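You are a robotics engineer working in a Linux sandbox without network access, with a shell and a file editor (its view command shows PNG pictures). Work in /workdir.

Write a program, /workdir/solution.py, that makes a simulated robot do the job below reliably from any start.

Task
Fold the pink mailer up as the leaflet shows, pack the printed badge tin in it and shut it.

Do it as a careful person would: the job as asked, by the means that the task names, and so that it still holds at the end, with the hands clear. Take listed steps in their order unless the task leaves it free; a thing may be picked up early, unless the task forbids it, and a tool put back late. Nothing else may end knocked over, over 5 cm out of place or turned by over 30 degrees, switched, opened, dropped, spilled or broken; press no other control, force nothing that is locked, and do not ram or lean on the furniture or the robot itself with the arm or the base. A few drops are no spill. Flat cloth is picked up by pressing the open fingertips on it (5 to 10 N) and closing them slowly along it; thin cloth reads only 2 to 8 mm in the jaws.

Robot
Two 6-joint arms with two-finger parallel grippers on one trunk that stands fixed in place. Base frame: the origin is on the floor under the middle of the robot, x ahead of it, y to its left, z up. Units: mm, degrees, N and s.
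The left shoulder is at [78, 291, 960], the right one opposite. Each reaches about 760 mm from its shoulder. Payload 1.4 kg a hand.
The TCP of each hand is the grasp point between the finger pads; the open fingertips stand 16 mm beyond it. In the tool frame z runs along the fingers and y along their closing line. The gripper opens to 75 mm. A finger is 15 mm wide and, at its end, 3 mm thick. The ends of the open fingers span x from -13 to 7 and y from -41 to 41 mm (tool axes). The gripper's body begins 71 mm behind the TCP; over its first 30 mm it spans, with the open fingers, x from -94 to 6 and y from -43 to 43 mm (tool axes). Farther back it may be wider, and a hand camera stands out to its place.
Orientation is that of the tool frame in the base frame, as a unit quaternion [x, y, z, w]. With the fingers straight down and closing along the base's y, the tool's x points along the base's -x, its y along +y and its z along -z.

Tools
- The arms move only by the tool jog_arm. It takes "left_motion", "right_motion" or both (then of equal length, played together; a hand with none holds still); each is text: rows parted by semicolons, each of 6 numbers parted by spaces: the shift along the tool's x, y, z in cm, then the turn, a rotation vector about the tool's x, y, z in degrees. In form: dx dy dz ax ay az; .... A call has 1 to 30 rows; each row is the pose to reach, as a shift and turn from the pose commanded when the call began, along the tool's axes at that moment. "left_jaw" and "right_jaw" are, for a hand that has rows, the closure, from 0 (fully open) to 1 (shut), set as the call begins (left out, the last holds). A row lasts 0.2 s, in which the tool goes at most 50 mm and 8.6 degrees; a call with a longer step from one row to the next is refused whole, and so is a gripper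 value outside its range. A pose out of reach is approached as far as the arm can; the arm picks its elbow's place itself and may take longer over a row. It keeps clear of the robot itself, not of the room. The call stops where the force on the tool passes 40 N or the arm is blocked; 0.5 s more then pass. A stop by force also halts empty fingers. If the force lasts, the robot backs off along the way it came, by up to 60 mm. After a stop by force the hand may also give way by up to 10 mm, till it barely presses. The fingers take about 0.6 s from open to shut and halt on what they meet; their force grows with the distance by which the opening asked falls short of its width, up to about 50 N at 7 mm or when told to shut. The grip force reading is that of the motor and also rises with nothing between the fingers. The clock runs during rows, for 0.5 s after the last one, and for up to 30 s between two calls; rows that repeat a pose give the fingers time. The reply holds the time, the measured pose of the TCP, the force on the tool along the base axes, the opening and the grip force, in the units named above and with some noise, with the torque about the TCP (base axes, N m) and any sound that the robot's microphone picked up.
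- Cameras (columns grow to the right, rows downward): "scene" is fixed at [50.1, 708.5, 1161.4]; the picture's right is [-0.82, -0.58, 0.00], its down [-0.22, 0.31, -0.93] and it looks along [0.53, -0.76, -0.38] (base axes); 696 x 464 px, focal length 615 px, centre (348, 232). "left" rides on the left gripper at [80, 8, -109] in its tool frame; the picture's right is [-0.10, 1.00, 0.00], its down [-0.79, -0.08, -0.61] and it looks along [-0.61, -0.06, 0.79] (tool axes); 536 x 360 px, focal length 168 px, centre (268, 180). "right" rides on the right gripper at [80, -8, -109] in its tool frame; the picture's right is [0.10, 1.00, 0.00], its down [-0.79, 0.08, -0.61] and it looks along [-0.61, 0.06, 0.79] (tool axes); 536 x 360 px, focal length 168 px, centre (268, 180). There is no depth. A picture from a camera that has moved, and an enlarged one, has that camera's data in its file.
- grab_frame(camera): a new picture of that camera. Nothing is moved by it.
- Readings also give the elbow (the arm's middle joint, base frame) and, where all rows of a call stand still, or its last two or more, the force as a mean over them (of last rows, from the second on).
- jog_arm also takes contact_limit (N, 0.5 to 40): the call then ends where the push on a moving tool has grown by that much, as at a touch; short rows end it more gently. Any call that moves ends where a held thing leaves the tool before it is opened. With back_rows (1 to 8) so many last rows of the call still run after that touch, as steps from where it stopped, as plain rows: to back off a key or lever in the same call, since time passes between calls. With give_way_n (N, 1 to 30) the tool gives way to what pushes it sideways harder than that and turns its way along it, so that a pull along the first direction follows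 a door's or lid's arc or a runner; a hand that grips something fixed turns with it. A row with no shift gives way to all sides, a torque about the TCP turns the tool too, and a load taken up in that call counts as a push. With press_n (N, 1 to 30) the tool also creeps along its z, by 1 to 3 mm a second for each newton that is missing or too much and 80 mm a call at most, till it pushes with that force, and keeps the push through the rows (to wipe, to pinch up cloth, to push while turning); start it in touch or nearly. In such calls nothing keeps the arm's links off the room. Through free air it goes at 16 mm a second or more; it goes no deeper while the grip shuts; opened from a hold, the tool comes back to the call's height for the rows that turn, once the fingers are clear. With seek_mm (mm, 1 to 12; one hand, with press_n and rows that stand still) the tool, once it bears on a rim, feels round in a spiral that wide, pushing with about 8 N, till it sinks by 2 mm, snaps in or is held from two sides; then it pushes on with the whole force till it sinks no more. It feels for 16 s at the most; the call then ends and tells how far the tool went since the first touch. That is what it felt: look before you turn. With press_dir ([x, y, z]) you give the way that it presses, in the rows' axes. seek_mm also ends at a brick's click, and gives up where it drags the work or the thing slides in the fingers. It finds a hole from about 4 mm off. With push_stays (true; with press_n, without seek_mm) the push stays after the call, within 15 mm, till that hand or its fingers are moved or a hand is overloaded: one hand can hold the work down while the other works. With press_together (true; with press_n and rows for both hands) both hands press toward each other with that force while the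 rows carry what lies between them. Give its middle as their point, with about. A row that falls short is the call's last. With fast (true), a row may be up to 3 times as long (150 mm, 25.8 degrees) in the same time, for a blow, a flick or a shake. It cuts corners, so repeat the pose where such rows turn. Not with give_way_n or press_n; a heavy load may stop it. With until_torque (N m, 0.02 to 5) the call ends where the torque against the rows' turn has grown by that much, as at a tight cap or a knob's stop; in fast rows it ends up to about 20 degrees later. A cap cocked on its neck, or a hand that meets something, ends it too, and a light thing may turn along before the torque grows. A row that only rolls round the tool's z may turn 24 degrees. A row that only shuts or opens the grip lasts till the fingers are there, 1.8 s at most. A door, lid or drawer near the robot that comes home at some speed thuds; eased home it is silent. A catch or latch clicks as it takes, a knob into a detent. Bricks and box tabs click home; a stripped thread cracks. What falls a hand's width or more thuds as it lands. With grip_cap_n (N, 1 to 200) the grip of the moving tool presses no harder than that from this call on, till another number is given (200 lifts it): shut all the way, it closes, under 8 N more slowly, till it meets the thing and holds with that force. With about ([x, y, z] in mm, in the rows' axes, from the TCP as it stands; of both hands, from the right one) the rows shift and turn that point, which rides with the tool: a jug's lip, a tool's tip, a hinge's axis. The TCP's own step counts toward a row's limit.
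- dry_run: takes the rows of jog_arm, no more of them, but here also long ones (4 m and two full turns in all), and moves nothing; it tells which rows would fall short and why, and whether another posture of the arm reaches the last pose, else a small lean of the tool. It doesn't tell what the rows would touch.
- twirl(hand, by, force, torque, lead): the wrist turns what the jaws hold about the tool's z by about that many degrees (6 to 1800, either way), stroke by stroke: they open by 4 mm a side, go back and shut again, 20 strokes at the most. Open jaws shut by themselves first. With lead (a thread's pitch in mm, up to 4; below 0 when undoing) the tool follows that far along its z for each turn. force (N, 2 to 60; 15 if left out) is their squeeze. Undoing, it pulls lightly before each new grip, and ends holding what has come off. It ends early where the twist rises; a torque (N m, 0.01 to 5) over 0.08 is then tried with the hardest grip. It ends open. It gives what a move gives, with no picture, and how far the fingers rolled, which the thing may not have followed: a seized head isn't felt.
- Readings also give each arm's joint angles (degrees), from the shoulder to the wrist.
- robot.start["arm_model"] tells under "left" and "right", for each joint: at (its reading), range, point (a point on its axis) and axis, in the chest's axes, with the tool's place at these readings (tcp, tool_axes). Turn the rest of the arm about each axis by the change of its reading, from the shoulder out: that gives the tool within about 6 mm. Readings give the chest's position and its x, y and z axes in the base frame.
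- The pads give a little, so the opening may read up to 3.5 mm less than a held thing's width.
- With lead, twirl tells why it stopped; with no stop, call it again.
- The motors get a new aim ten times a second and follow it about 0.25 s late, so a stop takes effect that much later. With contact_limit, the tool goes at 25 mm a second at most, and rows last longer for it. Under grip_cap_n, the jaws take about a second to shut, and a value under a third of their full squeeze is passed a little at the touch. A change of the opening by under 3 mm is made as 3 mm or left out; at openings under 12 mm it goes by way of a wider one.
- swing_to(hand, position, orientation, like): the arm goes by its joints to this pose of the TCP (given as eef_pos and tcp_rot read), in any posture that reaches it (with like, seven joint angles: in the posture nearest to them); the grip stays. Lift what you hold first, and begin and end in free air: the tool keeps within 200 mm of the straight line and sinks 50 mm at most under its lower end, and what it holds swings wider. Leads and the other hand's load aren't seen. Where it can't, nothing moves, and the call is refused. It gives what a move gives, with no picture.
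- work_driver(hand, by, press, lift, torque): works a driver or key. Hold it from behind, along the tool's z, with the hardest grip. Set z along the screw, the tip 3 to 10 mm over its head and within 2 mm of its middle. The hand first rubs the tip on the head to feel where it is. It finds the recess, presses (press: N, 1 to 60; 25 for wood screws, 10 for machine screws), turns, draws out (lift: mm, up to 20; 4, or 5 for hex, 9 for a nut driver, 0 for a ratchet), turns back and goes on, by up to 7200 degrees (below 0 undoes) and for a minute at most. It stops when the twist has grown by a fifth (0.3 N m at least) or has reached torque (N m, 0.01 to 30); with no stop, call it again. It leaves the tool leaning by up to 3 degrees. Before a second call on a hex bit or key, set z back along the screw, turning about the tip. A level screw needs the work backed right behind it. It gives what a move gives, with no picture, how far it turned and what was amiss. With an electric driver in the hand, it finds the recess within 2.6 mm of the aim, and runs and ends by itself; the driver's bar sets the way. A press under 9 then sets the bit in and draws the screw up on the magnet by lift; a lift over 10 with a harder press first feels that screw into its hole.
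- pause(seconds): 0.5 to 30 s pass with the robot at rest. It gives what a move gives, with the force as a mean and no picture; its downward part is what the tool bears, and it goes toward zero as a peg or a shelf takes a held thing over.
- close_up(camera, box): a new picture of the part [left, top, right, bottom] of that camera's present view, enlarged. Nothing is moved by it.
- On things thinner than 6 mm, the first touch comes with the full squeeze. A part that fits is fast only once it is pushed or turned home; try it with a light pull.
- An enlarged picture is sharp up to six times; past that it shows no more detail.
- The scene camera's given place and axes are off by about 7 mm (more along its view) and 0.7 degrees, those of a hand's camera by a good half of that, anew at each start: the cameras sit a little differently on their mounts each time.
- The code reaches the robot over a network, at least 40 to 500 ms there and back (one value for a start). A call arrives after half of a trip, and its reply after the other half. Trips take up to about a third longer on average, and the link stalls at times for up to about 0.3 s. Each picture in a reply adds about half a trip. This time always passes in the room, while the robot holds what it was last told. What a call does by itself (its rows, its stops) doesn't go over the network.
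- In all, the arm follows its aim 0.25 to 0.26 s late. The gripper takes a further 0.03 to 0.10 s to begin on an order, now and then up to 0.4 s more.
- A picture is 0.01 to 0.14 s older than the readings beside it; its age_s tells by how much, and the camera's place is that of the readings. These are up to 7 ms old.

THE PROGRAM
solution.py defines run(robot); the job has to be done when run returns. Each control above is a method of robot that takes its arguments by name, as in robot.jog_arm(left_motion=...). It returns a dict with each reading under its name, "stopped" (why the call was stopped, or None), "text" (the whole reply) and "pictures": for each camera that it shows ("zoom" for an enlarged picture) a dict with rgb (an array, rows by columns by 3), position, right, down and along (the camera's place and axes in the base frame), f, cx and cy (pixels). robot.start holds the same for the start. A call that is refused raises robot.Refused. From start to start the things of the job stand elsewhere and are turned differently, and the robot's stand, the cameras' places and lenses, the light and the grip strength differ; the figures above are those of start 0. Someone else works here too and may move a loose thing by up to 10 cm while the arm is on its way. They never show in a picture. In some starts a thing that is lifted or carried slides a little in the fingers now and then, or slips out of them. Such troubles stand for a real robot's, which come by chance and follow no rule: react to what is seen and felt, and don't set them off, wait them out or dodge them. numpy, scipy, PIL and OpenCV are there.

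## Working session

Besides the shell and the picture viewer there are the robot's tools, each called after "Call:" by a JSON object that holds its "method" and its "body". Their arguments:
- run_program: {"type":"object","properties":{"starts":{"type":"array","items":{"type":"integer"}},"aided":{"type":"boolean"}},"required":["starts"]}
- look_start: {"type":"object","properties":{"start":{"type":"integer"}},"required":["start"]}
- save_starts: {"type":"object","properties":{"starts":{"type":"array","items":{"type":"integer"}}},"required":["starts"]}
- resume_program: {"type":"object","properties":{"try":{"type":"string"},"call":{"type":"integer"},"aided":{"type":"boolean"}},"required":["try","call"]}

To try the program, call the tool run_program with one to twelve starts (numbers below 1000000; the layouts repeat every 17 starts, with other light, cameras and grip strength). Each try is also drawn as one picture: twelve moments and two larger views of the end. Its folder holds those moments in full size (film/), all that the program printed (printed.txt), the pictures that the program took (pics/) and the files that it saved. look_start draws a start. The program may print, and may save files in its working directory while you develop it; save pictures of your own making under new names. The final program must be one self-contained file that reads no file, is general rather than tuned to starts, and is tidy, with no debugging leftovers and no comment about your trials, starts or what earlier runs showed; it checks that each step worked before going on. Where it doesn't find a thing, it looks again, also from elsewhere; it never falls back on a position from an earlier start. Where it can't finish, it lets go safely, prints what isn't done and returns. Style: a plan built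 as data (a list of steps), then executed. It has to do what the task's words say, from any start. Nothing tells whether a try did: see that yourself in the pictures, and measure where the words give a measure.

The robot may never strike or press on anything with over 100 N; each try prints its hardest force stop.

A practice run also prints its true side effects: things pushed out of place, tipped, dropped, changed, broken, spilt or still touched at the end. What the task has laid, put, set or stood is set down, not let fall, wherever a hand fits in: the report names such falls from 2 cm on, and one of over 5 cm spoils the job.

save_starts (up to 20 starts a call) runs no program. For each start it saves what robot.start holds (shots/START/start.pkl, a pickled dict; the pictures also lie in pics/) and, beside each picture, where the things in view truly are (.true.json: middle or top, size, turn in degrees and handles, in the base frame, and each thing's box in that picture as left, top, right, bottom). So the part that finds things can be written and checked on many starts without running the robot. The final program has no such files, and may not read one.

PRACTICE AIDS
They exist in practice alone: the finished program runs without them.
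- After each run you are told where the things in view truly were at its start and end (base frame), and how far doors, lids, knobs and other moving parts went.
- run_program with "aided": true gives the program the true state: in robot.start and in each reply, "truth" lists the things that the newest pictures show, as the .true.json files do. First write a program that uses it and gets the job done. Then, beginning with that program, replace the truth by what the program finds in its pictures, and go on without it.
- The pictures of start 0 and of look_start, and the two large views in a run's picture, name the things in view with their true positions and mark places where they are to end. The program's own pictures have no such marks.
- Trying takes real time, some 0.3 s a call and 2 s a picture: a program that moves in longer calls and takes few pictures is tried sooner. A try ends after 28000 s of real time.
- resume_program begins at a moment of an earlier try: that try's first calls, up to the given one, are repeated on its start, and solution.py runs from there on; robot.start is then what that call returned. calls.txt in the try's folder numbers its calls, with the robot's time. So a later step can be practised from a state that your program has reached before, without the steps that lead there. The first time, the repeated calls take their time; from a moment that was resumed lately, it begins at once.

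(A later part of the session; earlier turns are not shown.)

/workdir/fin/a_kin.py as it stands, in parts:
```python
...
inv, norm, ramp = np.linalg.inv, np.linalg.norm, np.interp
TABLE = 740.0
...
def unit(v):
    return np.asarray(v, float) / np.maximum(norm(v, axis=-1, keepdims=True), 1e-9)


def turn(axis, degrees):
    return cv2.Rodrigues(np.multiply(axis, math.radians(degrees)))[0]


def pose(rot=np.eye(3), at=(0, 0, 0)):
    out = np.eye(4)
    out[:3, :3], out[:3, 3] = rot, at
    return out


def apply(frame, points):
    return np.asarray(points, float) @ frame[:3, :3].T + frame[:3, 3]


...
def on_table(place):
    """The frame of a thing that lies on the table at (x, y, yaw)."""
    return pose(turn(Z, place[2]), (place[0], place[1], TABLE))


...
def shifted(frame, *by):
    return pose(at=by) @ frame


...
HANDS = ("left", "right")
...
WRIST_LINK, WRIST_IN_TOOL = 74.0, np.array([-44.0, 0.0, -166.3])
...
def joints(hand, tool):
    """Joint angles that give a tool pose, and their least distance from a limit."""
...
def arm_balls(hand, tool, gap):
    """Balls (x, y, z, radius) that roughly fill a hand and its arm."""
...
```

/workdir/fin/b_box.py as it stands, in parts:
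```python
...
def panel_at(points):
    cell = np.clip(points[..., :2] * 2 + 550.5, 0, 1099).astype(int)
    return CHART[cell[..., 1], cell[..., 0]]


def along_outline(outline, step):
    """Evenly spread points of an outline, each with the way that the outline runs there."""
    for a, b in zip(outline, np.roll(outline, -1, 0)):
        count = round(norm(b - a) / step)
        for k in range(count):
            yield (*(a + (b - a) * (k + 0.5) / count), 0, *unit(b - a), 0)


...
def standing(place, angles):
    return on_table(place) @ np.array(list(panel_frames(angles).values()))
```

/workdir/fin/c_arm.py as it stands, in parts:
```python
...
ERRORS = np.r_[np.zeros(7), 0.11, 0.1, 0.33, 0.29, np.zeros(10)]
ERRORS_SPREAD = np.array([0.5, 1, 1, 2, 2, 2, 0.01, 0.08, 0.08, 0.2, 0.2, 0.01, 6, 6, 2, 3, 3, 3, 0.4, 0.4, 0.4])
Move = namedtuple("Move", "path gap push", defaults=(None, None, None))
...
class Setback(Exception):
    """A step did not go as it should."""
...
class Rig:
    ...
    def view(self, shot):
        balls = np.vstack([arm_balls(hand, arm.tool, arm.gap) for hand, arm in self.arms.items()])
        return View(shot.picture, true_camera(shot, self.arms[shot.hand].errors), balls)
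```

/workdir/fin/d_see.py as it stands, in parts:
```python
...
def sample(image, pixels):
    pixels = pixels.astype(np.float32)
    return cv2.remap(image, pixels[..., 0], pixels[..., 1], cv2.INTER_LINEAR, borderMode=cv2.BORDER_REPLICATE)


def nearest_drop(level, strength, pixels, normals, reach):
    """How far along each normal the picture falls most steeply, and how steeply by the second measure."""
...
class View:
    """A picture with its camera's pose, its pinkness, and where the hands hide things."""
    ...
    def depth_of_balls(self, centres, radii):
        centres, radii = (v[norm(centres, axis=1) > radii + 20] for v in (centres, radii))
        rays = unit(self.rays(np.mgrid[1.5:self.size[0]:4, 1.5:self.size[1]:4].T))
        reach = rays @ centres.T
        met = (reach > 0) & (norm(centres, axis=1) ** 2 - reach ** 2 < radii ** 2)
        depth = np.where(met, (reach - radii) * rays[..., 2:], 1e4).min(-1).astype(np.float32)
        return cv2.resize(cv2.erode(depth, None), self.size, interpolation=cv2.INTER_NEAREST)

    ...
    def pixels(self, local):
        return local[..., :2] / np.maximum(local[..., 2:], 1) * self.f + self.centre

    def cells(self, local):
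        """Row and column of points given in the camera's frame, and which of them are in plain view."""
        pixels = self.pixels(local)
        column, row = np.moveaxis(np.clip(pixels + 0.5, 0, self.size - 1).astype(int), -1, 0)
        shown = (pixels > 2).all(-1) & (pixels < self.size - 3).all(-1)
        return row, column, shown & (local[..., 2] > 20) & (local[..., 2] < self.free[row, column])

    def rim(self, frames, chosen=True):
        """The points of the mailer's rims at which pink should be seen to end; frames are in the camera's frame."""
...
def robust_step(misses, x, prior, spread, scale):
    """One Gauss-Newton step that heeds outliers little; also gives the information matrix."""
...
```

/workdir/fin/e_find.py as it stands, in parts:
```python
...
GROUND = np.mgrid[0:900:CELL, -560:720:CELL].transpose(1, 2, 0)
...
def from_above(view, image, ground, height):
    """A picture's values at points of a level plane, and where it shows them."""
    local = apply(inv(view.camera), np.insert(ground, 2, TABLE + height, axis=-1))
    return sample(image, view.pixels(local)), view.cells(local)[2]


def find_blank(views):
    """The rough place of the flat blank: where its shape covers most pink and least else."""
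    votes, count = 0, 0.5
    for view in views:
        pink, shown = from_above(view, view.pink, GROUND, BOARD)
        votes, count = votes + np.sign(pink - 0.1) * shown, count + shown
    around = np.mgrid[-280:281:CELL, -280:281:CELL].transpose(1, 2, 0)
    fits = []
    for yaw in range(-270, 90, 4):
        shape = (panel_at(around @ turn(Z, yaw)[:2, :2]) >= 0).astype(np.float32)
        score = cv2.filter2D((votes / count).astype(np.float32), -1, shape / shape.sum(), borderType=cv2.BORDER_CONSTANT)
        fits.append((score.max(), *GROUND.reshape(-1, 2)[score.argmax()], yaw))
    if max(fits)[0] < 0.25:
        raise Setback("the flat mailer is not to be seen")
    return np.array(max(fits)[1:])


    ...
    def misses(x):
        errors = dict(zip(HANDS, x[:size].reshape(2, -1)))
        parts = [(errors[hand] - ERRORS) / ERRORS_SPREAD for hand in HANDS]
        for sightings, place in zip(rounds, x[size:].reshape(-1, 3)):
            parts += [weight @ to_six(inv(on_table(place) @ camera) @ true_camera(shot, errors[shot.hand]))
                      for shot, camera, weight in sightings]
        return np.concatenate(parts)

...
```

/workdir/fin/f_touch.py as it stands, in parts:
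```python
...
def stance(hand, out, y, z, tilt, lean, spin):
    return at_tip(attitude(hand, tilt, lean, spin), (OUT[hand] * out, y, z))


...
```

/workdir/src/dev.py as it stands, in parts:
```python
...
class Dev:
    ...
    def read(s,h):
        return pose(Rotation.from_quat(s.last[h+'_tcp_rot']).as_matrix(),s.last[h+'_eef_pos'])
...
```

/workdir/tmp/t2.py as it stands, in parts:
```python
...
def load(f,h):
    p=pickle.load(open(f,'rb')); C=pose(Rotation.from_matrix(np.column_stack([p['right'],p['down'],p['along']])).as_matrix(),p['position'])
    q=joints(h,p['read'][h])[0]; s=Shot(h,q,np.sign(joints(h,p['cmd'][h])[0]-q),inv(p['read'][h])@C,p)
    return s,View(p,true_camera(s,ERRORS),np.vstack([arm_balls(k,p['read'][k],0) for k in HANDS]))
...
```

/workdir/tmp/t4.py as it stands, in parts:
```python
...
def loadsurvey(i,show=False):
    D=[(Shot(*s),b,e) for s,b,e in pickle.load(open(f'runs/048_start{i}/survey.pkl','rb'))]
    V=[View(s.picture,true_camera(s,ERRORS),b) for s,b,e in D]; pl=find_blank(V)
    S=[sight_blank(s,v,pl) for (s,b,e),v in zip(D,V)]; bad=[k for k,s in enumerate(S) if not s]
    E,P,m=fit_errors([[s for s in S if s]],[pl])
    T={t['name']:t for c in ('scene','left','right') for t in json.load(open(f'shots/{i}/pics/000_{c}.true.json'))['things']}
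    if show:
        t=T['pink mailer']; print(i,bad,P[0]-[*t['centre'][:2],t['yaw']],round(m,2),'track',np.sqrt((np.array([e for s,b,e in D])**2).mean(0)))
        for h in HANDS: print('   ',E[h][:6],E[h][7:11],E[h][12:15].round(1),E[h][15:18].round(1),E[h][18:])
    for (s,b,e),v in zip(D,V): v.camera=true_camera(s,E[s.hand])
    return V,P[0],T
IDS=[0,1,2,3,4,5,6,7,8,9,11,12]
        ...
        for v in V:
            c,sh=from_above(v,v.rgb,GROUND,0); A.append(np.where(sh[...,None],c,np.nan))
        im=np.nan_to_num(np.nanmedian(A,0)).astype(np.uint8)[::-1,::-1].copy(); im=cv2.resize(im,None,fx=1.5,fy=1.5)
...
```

View /workdir/tmp/m0.png

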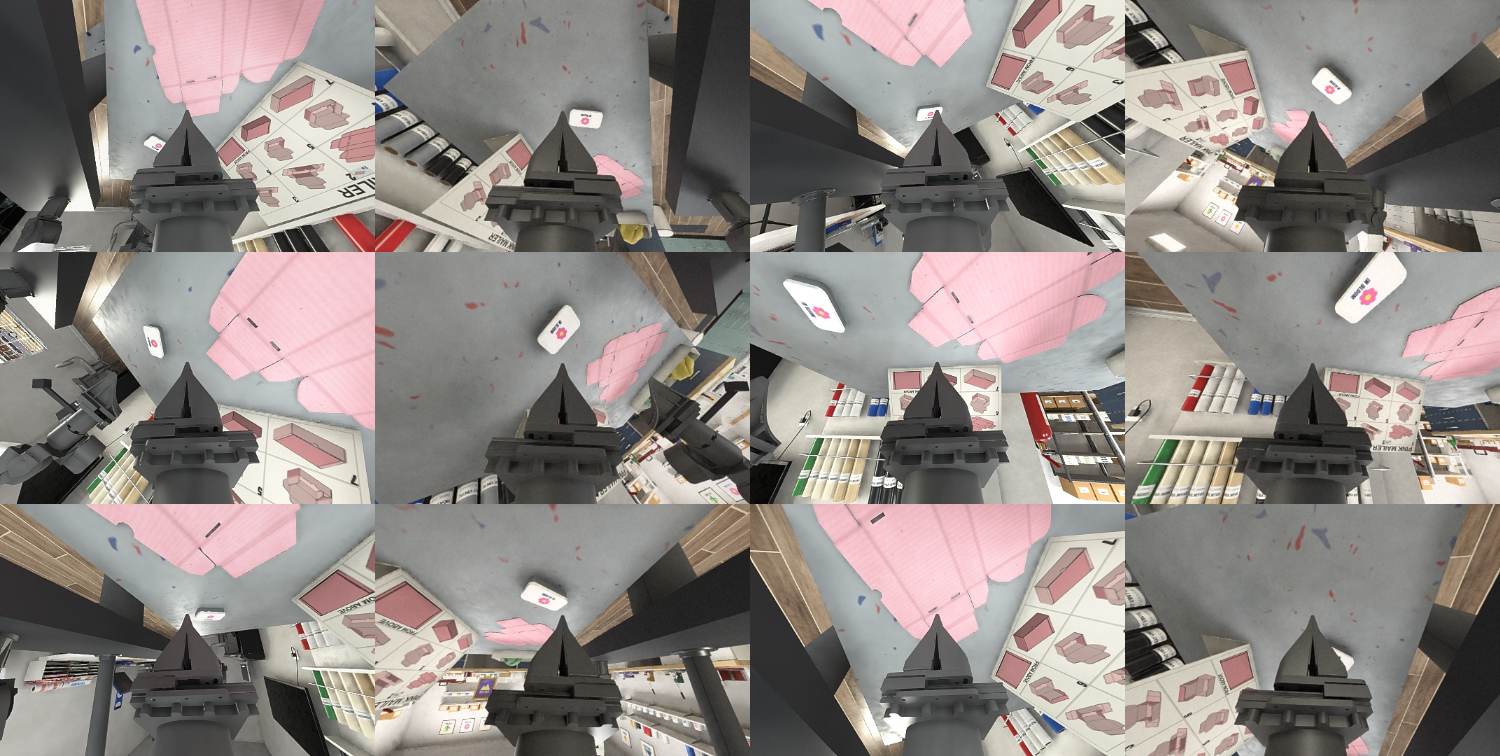

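```bash
cd /workdir; python3 - <<'E'
p='/workdir/fin/e_find.py'; s=open(p).read()
s=s.replace('''    """A picture's values at points of a level plane, and where it shows them."""
    local = apply(inv(view.camera), np.insert(ground, 2, TABLE + height, axis=-1))
    return sample(image, view.pixels(local)), view.cells(local)[2]
''','''    """A picture's values at points of a level plane, and how squarely it shows them, from 0 to 1."""
    points = np.insert(ground, 2, TABLE + height, axis=-1)
    local = apply(inv(view.camera), points)
    return sample(image, view.pixels(local)), view.cells(local)[2] * unit(view.camera[:3, 3] - points)[..., 2] ** 3
''').replace("votes, count = 0, 0.5","votes, count = 0, 0.05")
open(p,'w').write(s)
p='/workdir/tmp/t4.py'; s=open(p).read()
s=s.replace("pl=find_blank(V)\n","p=pickle.load(open(f'shots/{i}/start.pkl','rb'))['pictures']['scene']; SV=View(p,pose(np.column_stack([p['right'],p['down'],p['along']]),p['position']),D[0][1]); pl=find_blank(V+[SV]); show and print(find_blank([SV]),pl,end=' ')\n").replace("np.where(sh[...,None],c","np.where(sh[...,None]>.05,c")
open(p,'w').write(s)
E
python3 -W ignore tmp/t4.py
```

```text
[452.  76. -42.] [440.  84. -42.] 0 [] [ 3.72 -2.28  0.07] 0.53 track [0.88 1.12 0.79 0.16 0.24 0.17]
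    [-0.26 -0.55  0.14 -0.63 -0.21 -0.29] [0.1  0.12 0.33 0.18] [ 2.5 -2.2  0.4] [2.3 5.  0.8] [-0.04  0.32  0.16]
    [-0.08 -0.34 -0.32 -1.42  0.53 -0.22] [0.13 0.09 0.32 0.32] [-2.5  2.2  2.2] [-0.4 -1.7 -6.4] [-0.42 -0.08 -0.05]
[384. 344. -58.] [360. 348. -58.] 1 [11] [-2.59 -5.1  -0.43] 0.54 track [0.94 1.05 0.7  0.27 0.19 0.19]
    [ 0.3  -0.62  0.12 -0.65 -0.   -3.23] [0.12 0.12 0.39 0.14] [-3.2 -6.2  0.2] [-0.2  2.7  0.2] [ 0.22 -0.26 -0.02]
    [ 0.07 -0.87  0.83  2.02  3.83 -0.39] [0.06 0.15 0.41 0.19] [ 3.2  6.2 -0.7] [-0.5  0.9  6.3] [ 0.2  -0.03 -0.02]
[324.  60.  18.] [300.  64.  14.] 2 [] [-4.62 -1.04  0.28] 0.81 track [0.81 1.   0.87 0.16 0.18 0.22]
    [-0.23 -0.39 -0.39  1.21 -0.87 -0.42] [0.07 0.11 0.37 0.3 ] [ 0.8  0.6 -1.1] [-0.8 -1.8 -5.8] [0.06 0.08 0.11]
    [-0.17 -0.64  0.43 -0.26  0.39  2.07] [0.09 0.12 0.41 0.13] [-0.8 -0.6  0.9] [-2.8 -0.5  3.6] [ 0.06 -0.44 -0.1 ]
[460.  24.  46.] [468.  40.  46.] 3 [] [0.82 5.61 0.4 ] 0.89 track [0.91 1.52 1.06 0.19 0.19 0.21]
    [-0.57 -0.25 -0.09  0.37  0.35 -3.89] [0.06 0.1  0.3  0.25] [-0.1 -1.7 -0.7] [-1.5  0.2  8.3] [ 0.06 -0.08  0.22]
    [-0.59 -0.55  0.07 -0.81 -2.82 -2.04] [0.09 0.15 0.28 0.39] [0.1 1.7 0.2] [-0.1 -0.9  6.2] [ 0.4  -0.01 -0.09]
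[376. 236.  34.] [356. 240.  38.] 4 [11] [-2.5  -3.34 -0.31] 0.72 track [0.76 0.99 1.18 0.2  0.27 0.24]
    [-0.27 -0.39 -0.1  -1.37 -0.84 -2.19] [0.09 0.09 0.25 0.39] [-5.  -3.7 -0.6] [1.2 0.6 1.6] [-0.29  0.08  0.13]
    [-0.63 -0.62  0.7   1.68  0.44 -0.57] [0.06 0.14 0.36 0.18] [ 5.   3.7 -0.7] [-3.5 -0.6 -4.1] [0.19 0.16 0.27]
[332. 292. -94.] [348. 276. -94.] 5 [11] [ 0.24 -2.16 -0.22] 0.62 track [0.94 1.03 0.73 0.2  0.18 0.14]
    [-0.4  -0.43 -0.    0.37 -1.   -2.35] [0.09 0.1  0.4  0.22] [ 2.2 -4.2 -0.4] [-0.9 -3.  -5.6] [0.05 0.04 0.19]
    [-0.23 -1.08  0.71 -0.39  1.53  2.37] [0.08 0.15 0.38 0.24] [-2.2  4.2 -0.6] [-2.  -0.5  0.1] [0.13 0.12 0.32]
[432. 116. -94.] [440. 128. -98.] 6 [] [ 2.55 -4.97  0.  ] 0.58 track [0.77 0.63 0.73 0.13 0.27 0.14]
    [-0.12 -0.34  0.09 -1.34 -1.88  3.85] [0.08 0.09 0.33 0.38] [1.  1.5 0.9] [0.4 4.  0.5] [-0.26  0.14 -0.1 ]
    [-0.04 -0.58  0.07 -0.56  1.67 -2.68] [0.1  0.13 0.36 0.29] [-1.  -1.5  0.3] [-0.2 -4.  -5.2] [-0.56 -0.13 -0.21]
[416. 144. -98.] [428. 128. -98.] 7 [] [-15.6    5.96   0.95] 0.6 track [0.91 0.97 0.85 0.23 0.22 0.13]
    [-0.74 -0.36  0.5   3.86 -0.07 -2.93] [0.08 0.15 0.31 0.33] [ 3.   2.2 -1.3] [ 0.8 -5.3  4.2] [0.1  0.02 0.12]
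    [-0.53 -0.37  0.56  1.25 -4.22  1.72] [0.06 0.13 0.32 0.35] [-3.  -2.2  0.2] [ 0.  -5.2  2.2] [-0.13  0.35  0.36]
[372. 112. -54.] [364. 116. -54.] 8 [] [ 7.8  -4.08 -0.23] 0.75 track [0.7  1.09 0.67 0.2  0.2  0.19]
    [ 0.15 -0.21 -0.58 -2.49 -0.7  -1.77] [0.12 0.08 0.33 0.17] [-4.2 -1.5  0.7] [ -1.8  -0.6 -11.3] [0.51 0.25 0.36]
    [-0.15 -0.43 -0.14 -0.24  1.3  -2.66] [0.11 0.13 0.33 0.33] [4.2 1.5 0.3] [-3.9  3.4 -9.1] [0.22 0.07 0.12]
[456. 196. -98.] [ 452.  228. -102.] 9 [11] [ 0.78 -2.9  -0.62] 0.58 track [0.82 0.9  1.34 0.26 0.2  0.21]
    [-0.47 -0.32 -0.09 -1.64 -1.78  0.8 ] [0.1  0.08 0.33 0.33] [-2.1  0.2  0.6] [-1.3  1.   8.4] [ 0.18 -0.05 -0.  ]
    [-0.62 -0.56  0.28  0.04 -0.53 -1.15] [0.1  0.13 0.4  0.25] [ 2.1 -0.2 -0.1] [ 1.5 -0.8 -0.1] [-0.07  0.24  0.05]
[476. 300.  62.] [476. 296.  62.] 11 [11] [ 3.89 -0.38  0.07] 0.74 track [1.62 1.02 0.89 0.18 0.24 0.17]
    [-0.28 -0.33  0.08 -0.76 -1.1  -0.35] [0.14 0.12 0.35 0.33] [ 5.3 -0.9  1.1] [-4.4 -1.1 -1.5] [ 0.27 -0.16  0.11]
    [ 0.1  -0.87  0.17 -2.09  0.99  0.83] [0.09 0.12 0.34 0.25] [-5.3  0.9 -0.3] [ 2.5 -0.4  0.1] [0.08 0.17 0.05]
[ 408.  108. -114.] [ 404.  104. -118.] 12 [] [-4.71  1.54  0.55] 0.87 track [1.08 1.12 0.8  0.2  0.23 0.18]
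    [-0.4  -0.43  0.83  1.99 -0.19  2.03] [0.07 0.1  0.28 0.2 ] [ 8.8 -1.  -0.4] [ 1.1 -1.1  7.6] [-0.31  0.38  0.14]
    [ 0.24 -0.44  0.14 -1.74  1.02 -0.8 ] [0.1  0.14 0.3  0.23] [-8.8  1.   2.3] [1.2 2.3 1. ] [ 0.16  0.06 -0.02]
```

View /workdir/tmp/m0.png

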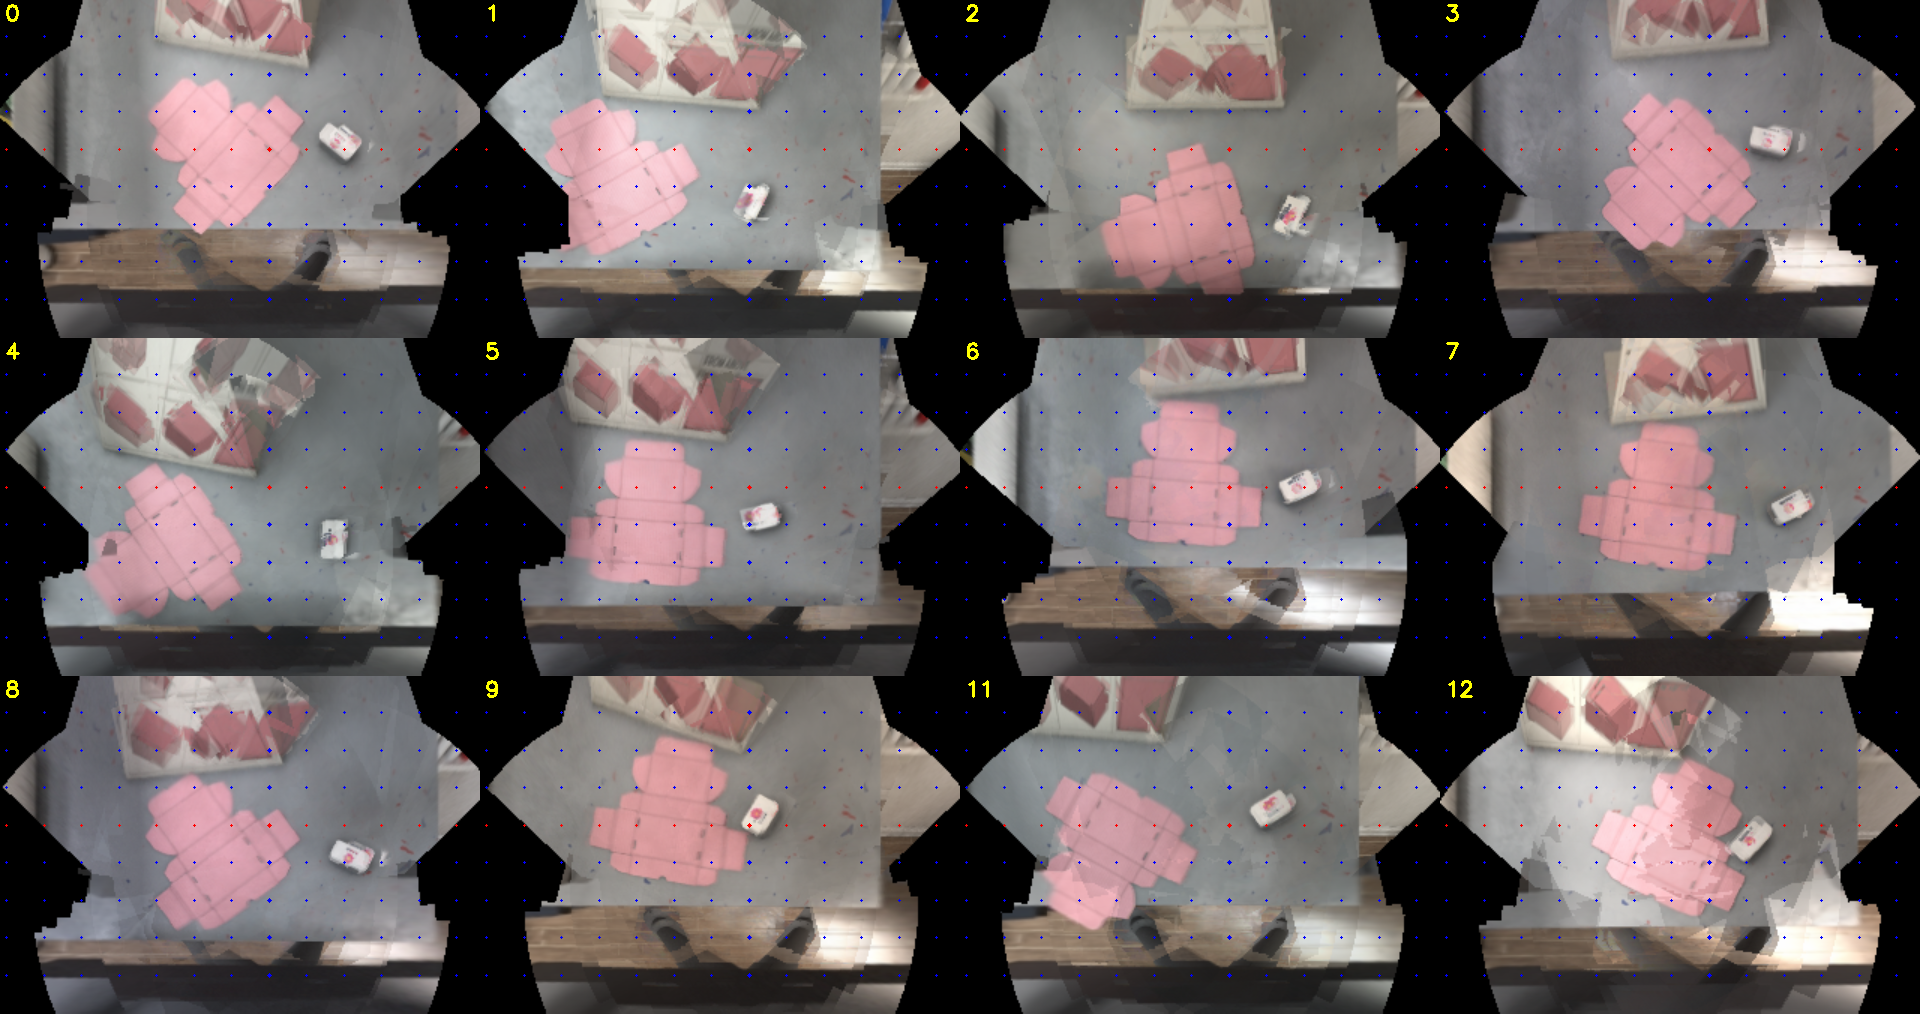

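```bash
cd /workdir; sed -i 's/0.2, 0.2, 0.01, 6, 6, 2, 3, 3, 3, 0.4/0.15, 0.15, 0.01, 7, 5, 1.5, 3, 3, 6, 0.4/; s/np.array(\[0.5, 1, 1, 2, 2, 2, 0.01, 0.08, 0.08,/np.array([0.5, 0.7, 0.7, 2, 2, 2, 0.01, 0.05, 0.05,/' fin/c_arm.py; cat >> fin/e_find.py <<'E'
TIN = np.array([95.0, 55.0, 24.0])
TIN_RIM = np.array(list(along_outline(TIN[:2] / 2 * [(1, -1), (1, 1), (-1, 1), (-1, -1)], 3)))
TIN_RIM = TIN_RIM[(abs(TIN_RIM[:, :2]) < TIN[:2] / 2 - 12).any(1)]


def find_tin(views, near, within, height=0.0):
    """The place of the tin, a white oblong with a pink print, or None if it isn't seen so near to a point."""
    around = np.mgrid[-within - 70:within + 70:3.0, -within - 70:within + 70:3.0].transpose(1, 2, 0)
    light, printed, count = 0, 0, 0.01
    for view in views:
        green, square = from_above(view, np.log(view.rgb[..., 1] + 20), around + near, height + TIN[2])
        pink = from_above(view, view.pink, around + near, height + TIN[2])[0]
        level = cv2.blur(green * square, (75, 75)) / (cv2.blur(square, (75, 75)) + 1e-6)
        light = light + square * np.where(pink < 0.1, np.clip(green - level, -0.15, 0.25), 0)
        printed, count = printed + square * (pink > 0.3), count + square
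    light, printed = (np.float32(image / count) for image in (light, printed))
    allowed = (norm(around, axis=-1) < within) & (cv2.dilate(cv2.blur(printed, (5, 5)), np.ones((11, 11))) > 0.2)
    patch, fits = np.mgrid[-72:73:3.0, -72:73:3.0].transpose(1, 2, 0), []
    for yaw in range(-90, 90, 6):
        beyond = (abs(patch @ turn(Z, yaw)[:2, :2]) - TIN[:2] / 2).max(-1)
        border, ring = (beyond < 0) & (beyond > -12), (beyond > 4) & (beyond < 16)
        score = cv2.filter2D(light, -1, border / border.sum() - ring / ring.sum()) * allowed
        fits.append((score.max(), *(around + near).reshape(-1, 2)[score.argmax()], yaw))
    return refine_tin(views, np.array(max(fits)[1:]), height) if max(fits)[0] > 0.14 else None


def refine_tin(views, guess, height):
    """Fits the tin's place to those edges of its top that stand against what lies behind it."""
    def pixels(view, place, points):
        return view.pixels(apply(inv(view.camera) @ on_table(place), points + (height + TIN[2]) * Z))

    place, out = guess, np.cross(TIN_RIM[:, 3:], Z)
    for reach in (7, 4, 2):
        edges = []
        for view in views:
            frame = inv(view.camera) @ shifted(on_table(place), 0, 0, height + TIN[2])
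            far = (unit(inv(frame)[:3, 3] - TIN_RIM[:, :3]) * out).sum(1) < 0.1
            point, way = np.hsplit(TIN_RIM[far & view.cells(apply(frame, TIN_RIM[:, :3]))[2]], 2)
            if len(point):
                pixel, green = pixels(view, place, point), view.rgb[..., 1] / 255
                normal = unit(pixels(view, place, point + way) - pixel)[:, ::-1] * (-1, 1)
                offset, steep = nearest_drop(green, green / 2, pixel, normal, reach)
                edges.append((view, point, pixel + normal * offset[:, None], normal * (steep[:, None] > 0.02)))
        if edges:
            place = robust_step(lambda x: np.concatenate(
                [((pixels(view, x, point) - pixel) * normal).sum(1) for view, point, pixel, normal in edges]),
                place, guess, np.full(3, 6.0), reach / 3)[0]
    return place


def stand_frame(x, yaw, slope):
    return pose(turn(Z, yaw) @ turn(Y, slope), (x, 0, TABLE))


def find_stand(views, place):
    """The frame of the leaflet's plane, x pointing into it: where all views agree about its pink drawings."""
    drawings = []
    for view in views:
        camera = inv(on_table(place)) @ view.camera
        rays = view.rays(np.mgrid[:view.size[0], :view.size[1]].T) @ camera[:3, :3].T
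        blank = panel_at(camera[:3, 3] + rays * camera[2, 3] / np.maximum(-rays[..., 2:], 0.01)) >= 0
        blank = cv2.dilate(blank.astype(np.uint8), np.ones((9, 9))) > 0
        drawings.append((view.pink > 0.12) & (view.pink < 0.5) & ~blank)
    sheet = np.mgrid[0:1, -300:700:8, 15:200:8].reshape(3, -1).T

    def discord(plane):
        pink, other = 0, 0
        for view, drawing in zip(views, drawings):
            row, column, shown = view.cells(apply(inv(view.camera) @ stand_frame(*plane), sheet))
            pink, other = pink + (shown & drawing[row, column]), other + (shown & ~drawing[row, column])
        return pink @ (0.3 * other + 1 - pink)

    best = min(itertools.product(range(440, 940, 20), range(-28, 29, 7), [32]), key=discord)
    simplex = best + np.vstack([np.zeros(3), np.diag([10, 4, 4])])
    fit = minimize(discord, best, method="Nelder-Mead", options={"initial_simplex": simplex, "maxfev": 120})
    if fit.fun > -300:
        raise Setback("the leaflet's stand is not to be seen")
    return stand_frame(*fit.x)


def find_table_edge(views, axis, start, span):
    """Where the table ends, going from a start toward the robot (axis 0) or to the right (axis 1)."""
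    along = np.arange(start, start - 330, -3.0)
    ground = np.stack(np.meshgrid(along, np.arange(*span, 4.0), indexing="ij"), -1)[..., ::1 - 2 * axis]
    line, count = 0, 0.05
    for view in views:
        colour, square = from_above(view, np.log(view.rgb + 20), ground, 0)
        square = np.minimum(square[2:], square[:-2]) * (from_above(view, view.pink, ground, 0)[0][:-2] < 0.08)
        line, count = line + square * (abs(colour[2:] - colour[:-2]).max(-1) > 0.06), count + square
    share = line.sum(1) / count.sum(1)
    return along[1 + np.argmax(np.r_[share, 1] > 0.55)]


E
cat > tmp/t5.py <<'E'
exec(open('tmp/t4.py').read().split("if __name__")[0])
ims=[]
for i in IDS:
    V,P,T=loadsurvey(i); t=time.time(); m=T['pink mailer']; G=on_table(P)@inv(on_table([*m['centre'][:2],m['yaw']]))
    tt=T['printed badge tin']; tr=np.r_[apply(G,tt['centre'])[:2],tt['yaw']]
    def er(p):
        if p is None: return '-'
        e=p-tr; e[2]=(e[2]+90)%180-90; return '(%.0f,%.0f,%.0f)'%tuple(e)
    tin=find_tin(V,(420,0),450); S=find_stand(V,P); ex=find_table_edge(V,0,P[0]-30,(-200,400)); ey=find_table_edge(V,1,tin[1]-55,(ex+20,700))
    print(i,er(tin),S[0,3].round(),np.degrees([math.atan2(S[1,0],S[0,0]),math.asin(-S[2,0])]).round(),ex,ey,f'{time.time()-t:.1f}s',*[er(find_tin([v],tr[:2]+20,140)) for v in V[1::2]])
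    A=[]
    for v in V:
        c,sh=from_above(v,v.rgb,GROUND,0); A.append(np.where(sh[...,None]>.05,c,np.nan))
    im=np.nan_to_num(np.nanmedian(A,0)).astype(np.uint8); g=np.insert(GROUND,2,TABLE,axis=-1); dash=(GROUND.sum(-1)//16)%2==0
    im[dash&((abs(apply(inv(S),g)[...,0])<2)|(abs(g[...,0]-ex)<2.1)|(abs(g[...,1]-ey)<2.1))]=(255,255,0); ims.append(im[::-1,::-1])
Image.fromarray(np.vstack([np.hstack(ims[k:k+4]) for k in (0,4,8)])).save('tmp/m0.png')
E
python3 -W ignore tmp/t5.py
```

```text
0 (0,1,-0) 721.0 [-12.  33.] 288.7568484630244 -562.5023258173773 1.6s (0,0,-0) - (0,1,-0) (0,0,-1) - (0,1,-0)
1 (-0,1,-0) 601.0 [-5. 30.] 183.63656276980566 -348.575899019113 1.7s (0,2,-1) (-0,2,-1) (-1,0,-0) (-0,0,-0) (-1,1,-1) -
2 (-0,1,1) 602.0 [ 2. 31.] 132.37319855324807 -545.1873913640134 1.7s (-0,-0,0) - (1,0,1) (1,0,-0) - (-1,1,0)
3 (-0,2,0) 762.0 [ 8. 30.] 287.94420149350145 -435.2665059501238 1.7s (0,1,0) - (-1,2,0) (0,1,0) - (-1,1,0)
4 (0,2,-1) 510.0 [-11.  30.] 135.4321014945764 -550.875359641644 1.7s (1,2,-0) - (1,2,-1) (1,1,-1) - (-1,3,-0)
5 (1,1,-0) 599.0 [-8. 33.] 188.49863517686737 -347.3342005086316 1.6s - (2,2,-1) (1,1,-0) (1,0,-0) (1,3,-0) -
6 (-2,-0,-0) 757.0 [ 9. 32.] 289.56845992968647 -563.3351468546266 1.6s (-3,-1,-0) - (-3,0,-0) (-3,0,-0) - (-3,0,-0)
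7 (-2,2,0) 684.0 [ 6. 34.] 221.60895341619732 -592.5468503961519 1.6s (-1,2,0) - (-3,3,0) (-3,2,0) - (-2,2,0)
8 (-1,1,-0) 661.0 [ 6. 27.] 194.54102516736634 -593.3945367627914 1.6s (-0,1,-0) - (-1,1,-1) (-1,0,-1) - (-1,1,-1)
9 (1,1,-0) 665.0 [-21.  31.] 286.87333893595513 -349.5149486553752 1.8s (1,1,0) (1,0,-1) (0,0,0) (1,0,0) (1,1,-0) (0,2,0)
11 (-2,1,0) 684.0 [-7. 35.] 289.2803556718909 -345.4292812220743 1.9s (-1,1,-0) - (-2,1,0) (-3,0,-0) (-2,1,0) (-2,3,0)
12 (-1,0,0) 663.0 [-4. 31.] 233.6251475391811 -393.5454926275414 1.8s (-1,0,0) (-1,-1,-0) (-2,0,0) (-0,0,-0) (-1,-1,0) (-1,1,0)
```

View /workdir/tmp/m0.png

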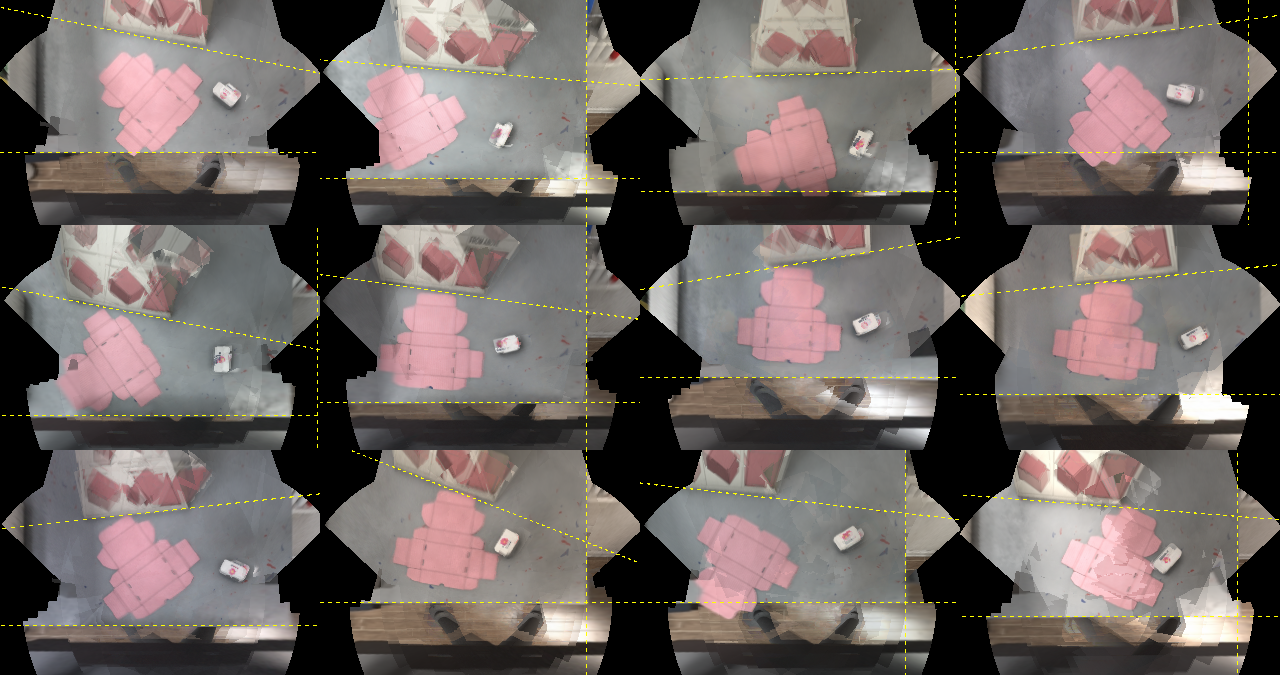

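```bash
cd /workdir; python3 - <<'E'
p='/workdir/fin/e_find.py'; s=open(p).read()
s=s.replace('''    share = line.sum(1) / count.sum(1)
    return along[1 + np.argmax(np.r_[share, 1] > 0.55)]''','''    ended = (line.sum(1) > 0.55 * count.sum(1)) | (count.mean(1) < 0.15)
    return along[1 + np.argmax(np.r_[ended, True])]''').replace("    line, count = 0, 0.05\n","    line, count = 0, 0\n").replace('''"""Where the table ends, going''','''"""Where the table or the sight of it ends, going''')
s=s.replace('''    def discord(plane):
        pink, other = 0, 0
        for view, drawing in zip(views, drawings):
            row, column, shown = view.cells(apply(inv(view.camera) @ stand_frame(*plane), sheet))
            pink, other = pink + (shown & drawing[row, column]), other + (shown & ~drawing[row, column])
        return pink @ (0.3 * other + 1 - pink)
''','''    def accord(plane):
        pink, other = 0, 0
        for view, drawing in zip(views, drawings):
            row, column, shown = view.cells(apply(inv(view.camera) @ stand_frame(*plane), sheet))
            pink, other = pink + (shown & drawing[row, column]), other + (shown & ~drawing[row, column])
        return pink * (pink - 1 - 0.3 * other)

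    def discord(plane):
        return -accord(plane).sum()
''').replace('''    return stand_frame(*fit.x)
''','''    drawn = sheet[accord(fit.x) > 0.3 * accord(fit.x).max(), 1]
    return Stand(stand_frame(*fit.x), drawn.min() - 50, drawn.max() + 50)
''').replace('''def stand_frame(x''','''class Stand(namedtuple("Stand", "frame right left")):
    """The leaflet's stand: the frame of its sloping face, x pointing into it, and its ends along y."""

    def clearance(self, points):
        x, y, _ = np.moveaxis(apply(inv(self.frame), points), -1, 0)
        return np.max([-x, self.right - y, y - self.left], 0)


def stand_frame(x''').replace('''"""The frame of the leaflet's plane, x pointing into it: where all views agree about its pink drawings."""''','''"""The leaflet's stand: the sloping plane on which all views agree about its pink drawings."""''')
open(p,'w').write(s)
E
cat > tmp/t6.py <<'E'
exec(open('tmp/t4.py').read().split("def loadsurvey")[0])
p=pickle.load(open('shots/0/start.pkl','rb'))['pictures']['left']
MNT=pose(Rotation.from_matrix(np.column_stack([[-0.10,1,0],[-0.79,-0.08,-0.61],[-0.61,-0.06,0.79]])).as_matrix(),[80,8,-109])
E={f'{h} {w} ear':92 for h in HANDS for w in('front','back')}; W=dict(front=87,back=87); BU={**W,**E,**{f'{h} {k}':v for h in HANDS for k,v in(('outer',90),('top',80),('inner',99))}}; WG={**BU,'left wing':92,'right wing':92}
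ST=[({'left back ear':25},['left back ear'],345),({'back':25,'left back ear':27},['back','left back ear'],345),({'back':86,'left back ear':27},['back','lid','left back ear'],345),({'back':86,'front':19,'left front ear':28},['front','left front ear'],400),({**W},['front','back','left front ear','left back ear'],400),({**W,**E},['front','back','left front ear','left back ear'],400),({**W,**E,'left outer':27},['left outer'],400),({**BU,'left wing':64},['lid','left wing'],390),({**WG,'tuck':22},['lid','left wing','tuck'],390),({**WG,'tuck':82},['lid','tuck'],390),({**WG,'tuck':82,'lid':39},['lid','tuck'],390)]
v=View(p,np.eye(4),np.zeros((1,4))+[0,0,500,1]); res=[]; rng=np.random.default_rng(0); t0=time.time()
C=list(itertools.product((130,160,190,220),(-100,-60,-20,20),(90,130,170,210),(-10,5,20,35),(0,15,30),(0,20,40,60,90))); rng.shuffle(C)
for s in C:
    T=stance('left',*s); ok=True
    for pl in ((345,40,-90),(400,10,-90)):
        for h in HANDS:
            Tb=on_table(pl)@stance(h,*s)
            if joints(h,Tb)[1]<12 or apply(Tb,WRIST_IN_TOOL)[0]<265 or apply(Tb,(88,0,-120))[0]<200: ok=False
    b=arm_balls('left',on_table((400,10,-90))@T,0); b[:,:3]=apply(inv(on_table((400,10,-90))),b[:,:3])
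    if not ok or (norm(np.maximum(abs(b[:,:3]-[0,35,105])-[127,30,105],0),axis=1)-b[:,3]).min()<12: continue
    sig=[]
    for ang,keys,x in ST:
        pl=np.array([x,20,-90.]); B=on_table(pl); v.camera=B@T@MNT
        if not sig:
            balls=np.vstack([arm_balls('left',B@T,0),arm_balls('right',B@stance('right',42,-8,3,32,7,90),30)]); v.free=v.depth_of_balls(apply(inv(v.camera),balls[:,:3]),balls[:,3])
        fr=lambda z:inv(v.camera)@standing(z[:3],{**ang,**dict(zip(keys,z[3:]))}); z=np.r_[pl,[ang.get(k,0) for k in keys]]; rim=v.rim(fr(z))
        I=robust_step(lambda z:v.misses(fr(z),rim),z,z,np.full(len(z),10.),.7)[1]; sig.append(np.sqrt(np.diag(inv(I))).max())
    res.append((np.sqrt(np.mean(np.square(sig))),tuple(map(int,s)),np.array(sig)))
    if time.time()-t0>150: break
print(len(res))
for r in sorted(res,key=lambda r:r[0])[:12]: print(round(r[0],2),*r[1:])
E
python3 tmp/t6.py
```

```text
1051
1.06 (220, 20, 170, -10, 30, 20) [1.09 1.27 1.3  0.84 1.18 1.34 0.29 0.66 0.95 0.79 1.38]
1.08 (160, 20, 90, 35, 15, 0) [0.81 0.94 1.24 1.07 1.08 1.85 0.33 0.73 1.46 0.56 0.97]
1.11 (160, 20, 130, 20, 15, 0) [1.07 1.26 1.42 1.24 1.26 1.32 0.33 0.69 1.03 0.79 1.29]
1.13 (190, 20, 90, 5, 30, 0) [0.85 0.94 1.28 2.13 1.34 1.48 0.22 0.51 1.14 0.39 0.69]
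1.15 (220, -20, 130, -10, 15, 0) [1.2  1.34 1.69 0.84 1.57 1.36 0.35 0.6  0.94 0.75 1.2 ]
1.15 (190, 20, 170, 5, 30, 20) [1.09 1.27 1.46 0.91 1.21 1.44 0.29 0.75 1.16 0.95 1.55]
1.15 (190, -20, 90, 5, 0, 0) [1.49 1.53 1.53 0.75 1.46 1.4  0.45 0.61 0.84 0.82 1.07]
1.15 (190, 20, 130, 20, 15, 0) [1.06 1.2  1.34 1.17 1.17 1.78 0.31 0.76 1.23 0.84 1.22]
1.16 (220, 20, 170, 5, 30, 20) [1.09 1.21 1.45 0.61 1.14 1.66 0.32 0.8  1.33 0.97 1.46]
1.19 (220, -20, 130, -10, 0, 0) [1.26 1.42 1.59 0.94 1.48 1.31 0.41 0.63 1.08 0.75 1.5 ]
1.2 (220, 20, 90, 5, 30, 0) [0.84 0.89 1.14 2.21 1.15 1.8  0.24 0.52 1.51 0.43 0.85]
1.21 (160, 20, 90, 20, 30, 0) [0.84 0.92 1.35 2.03 1.35 1.65 0.25 0.59 1.68 0.42 0.81]
```

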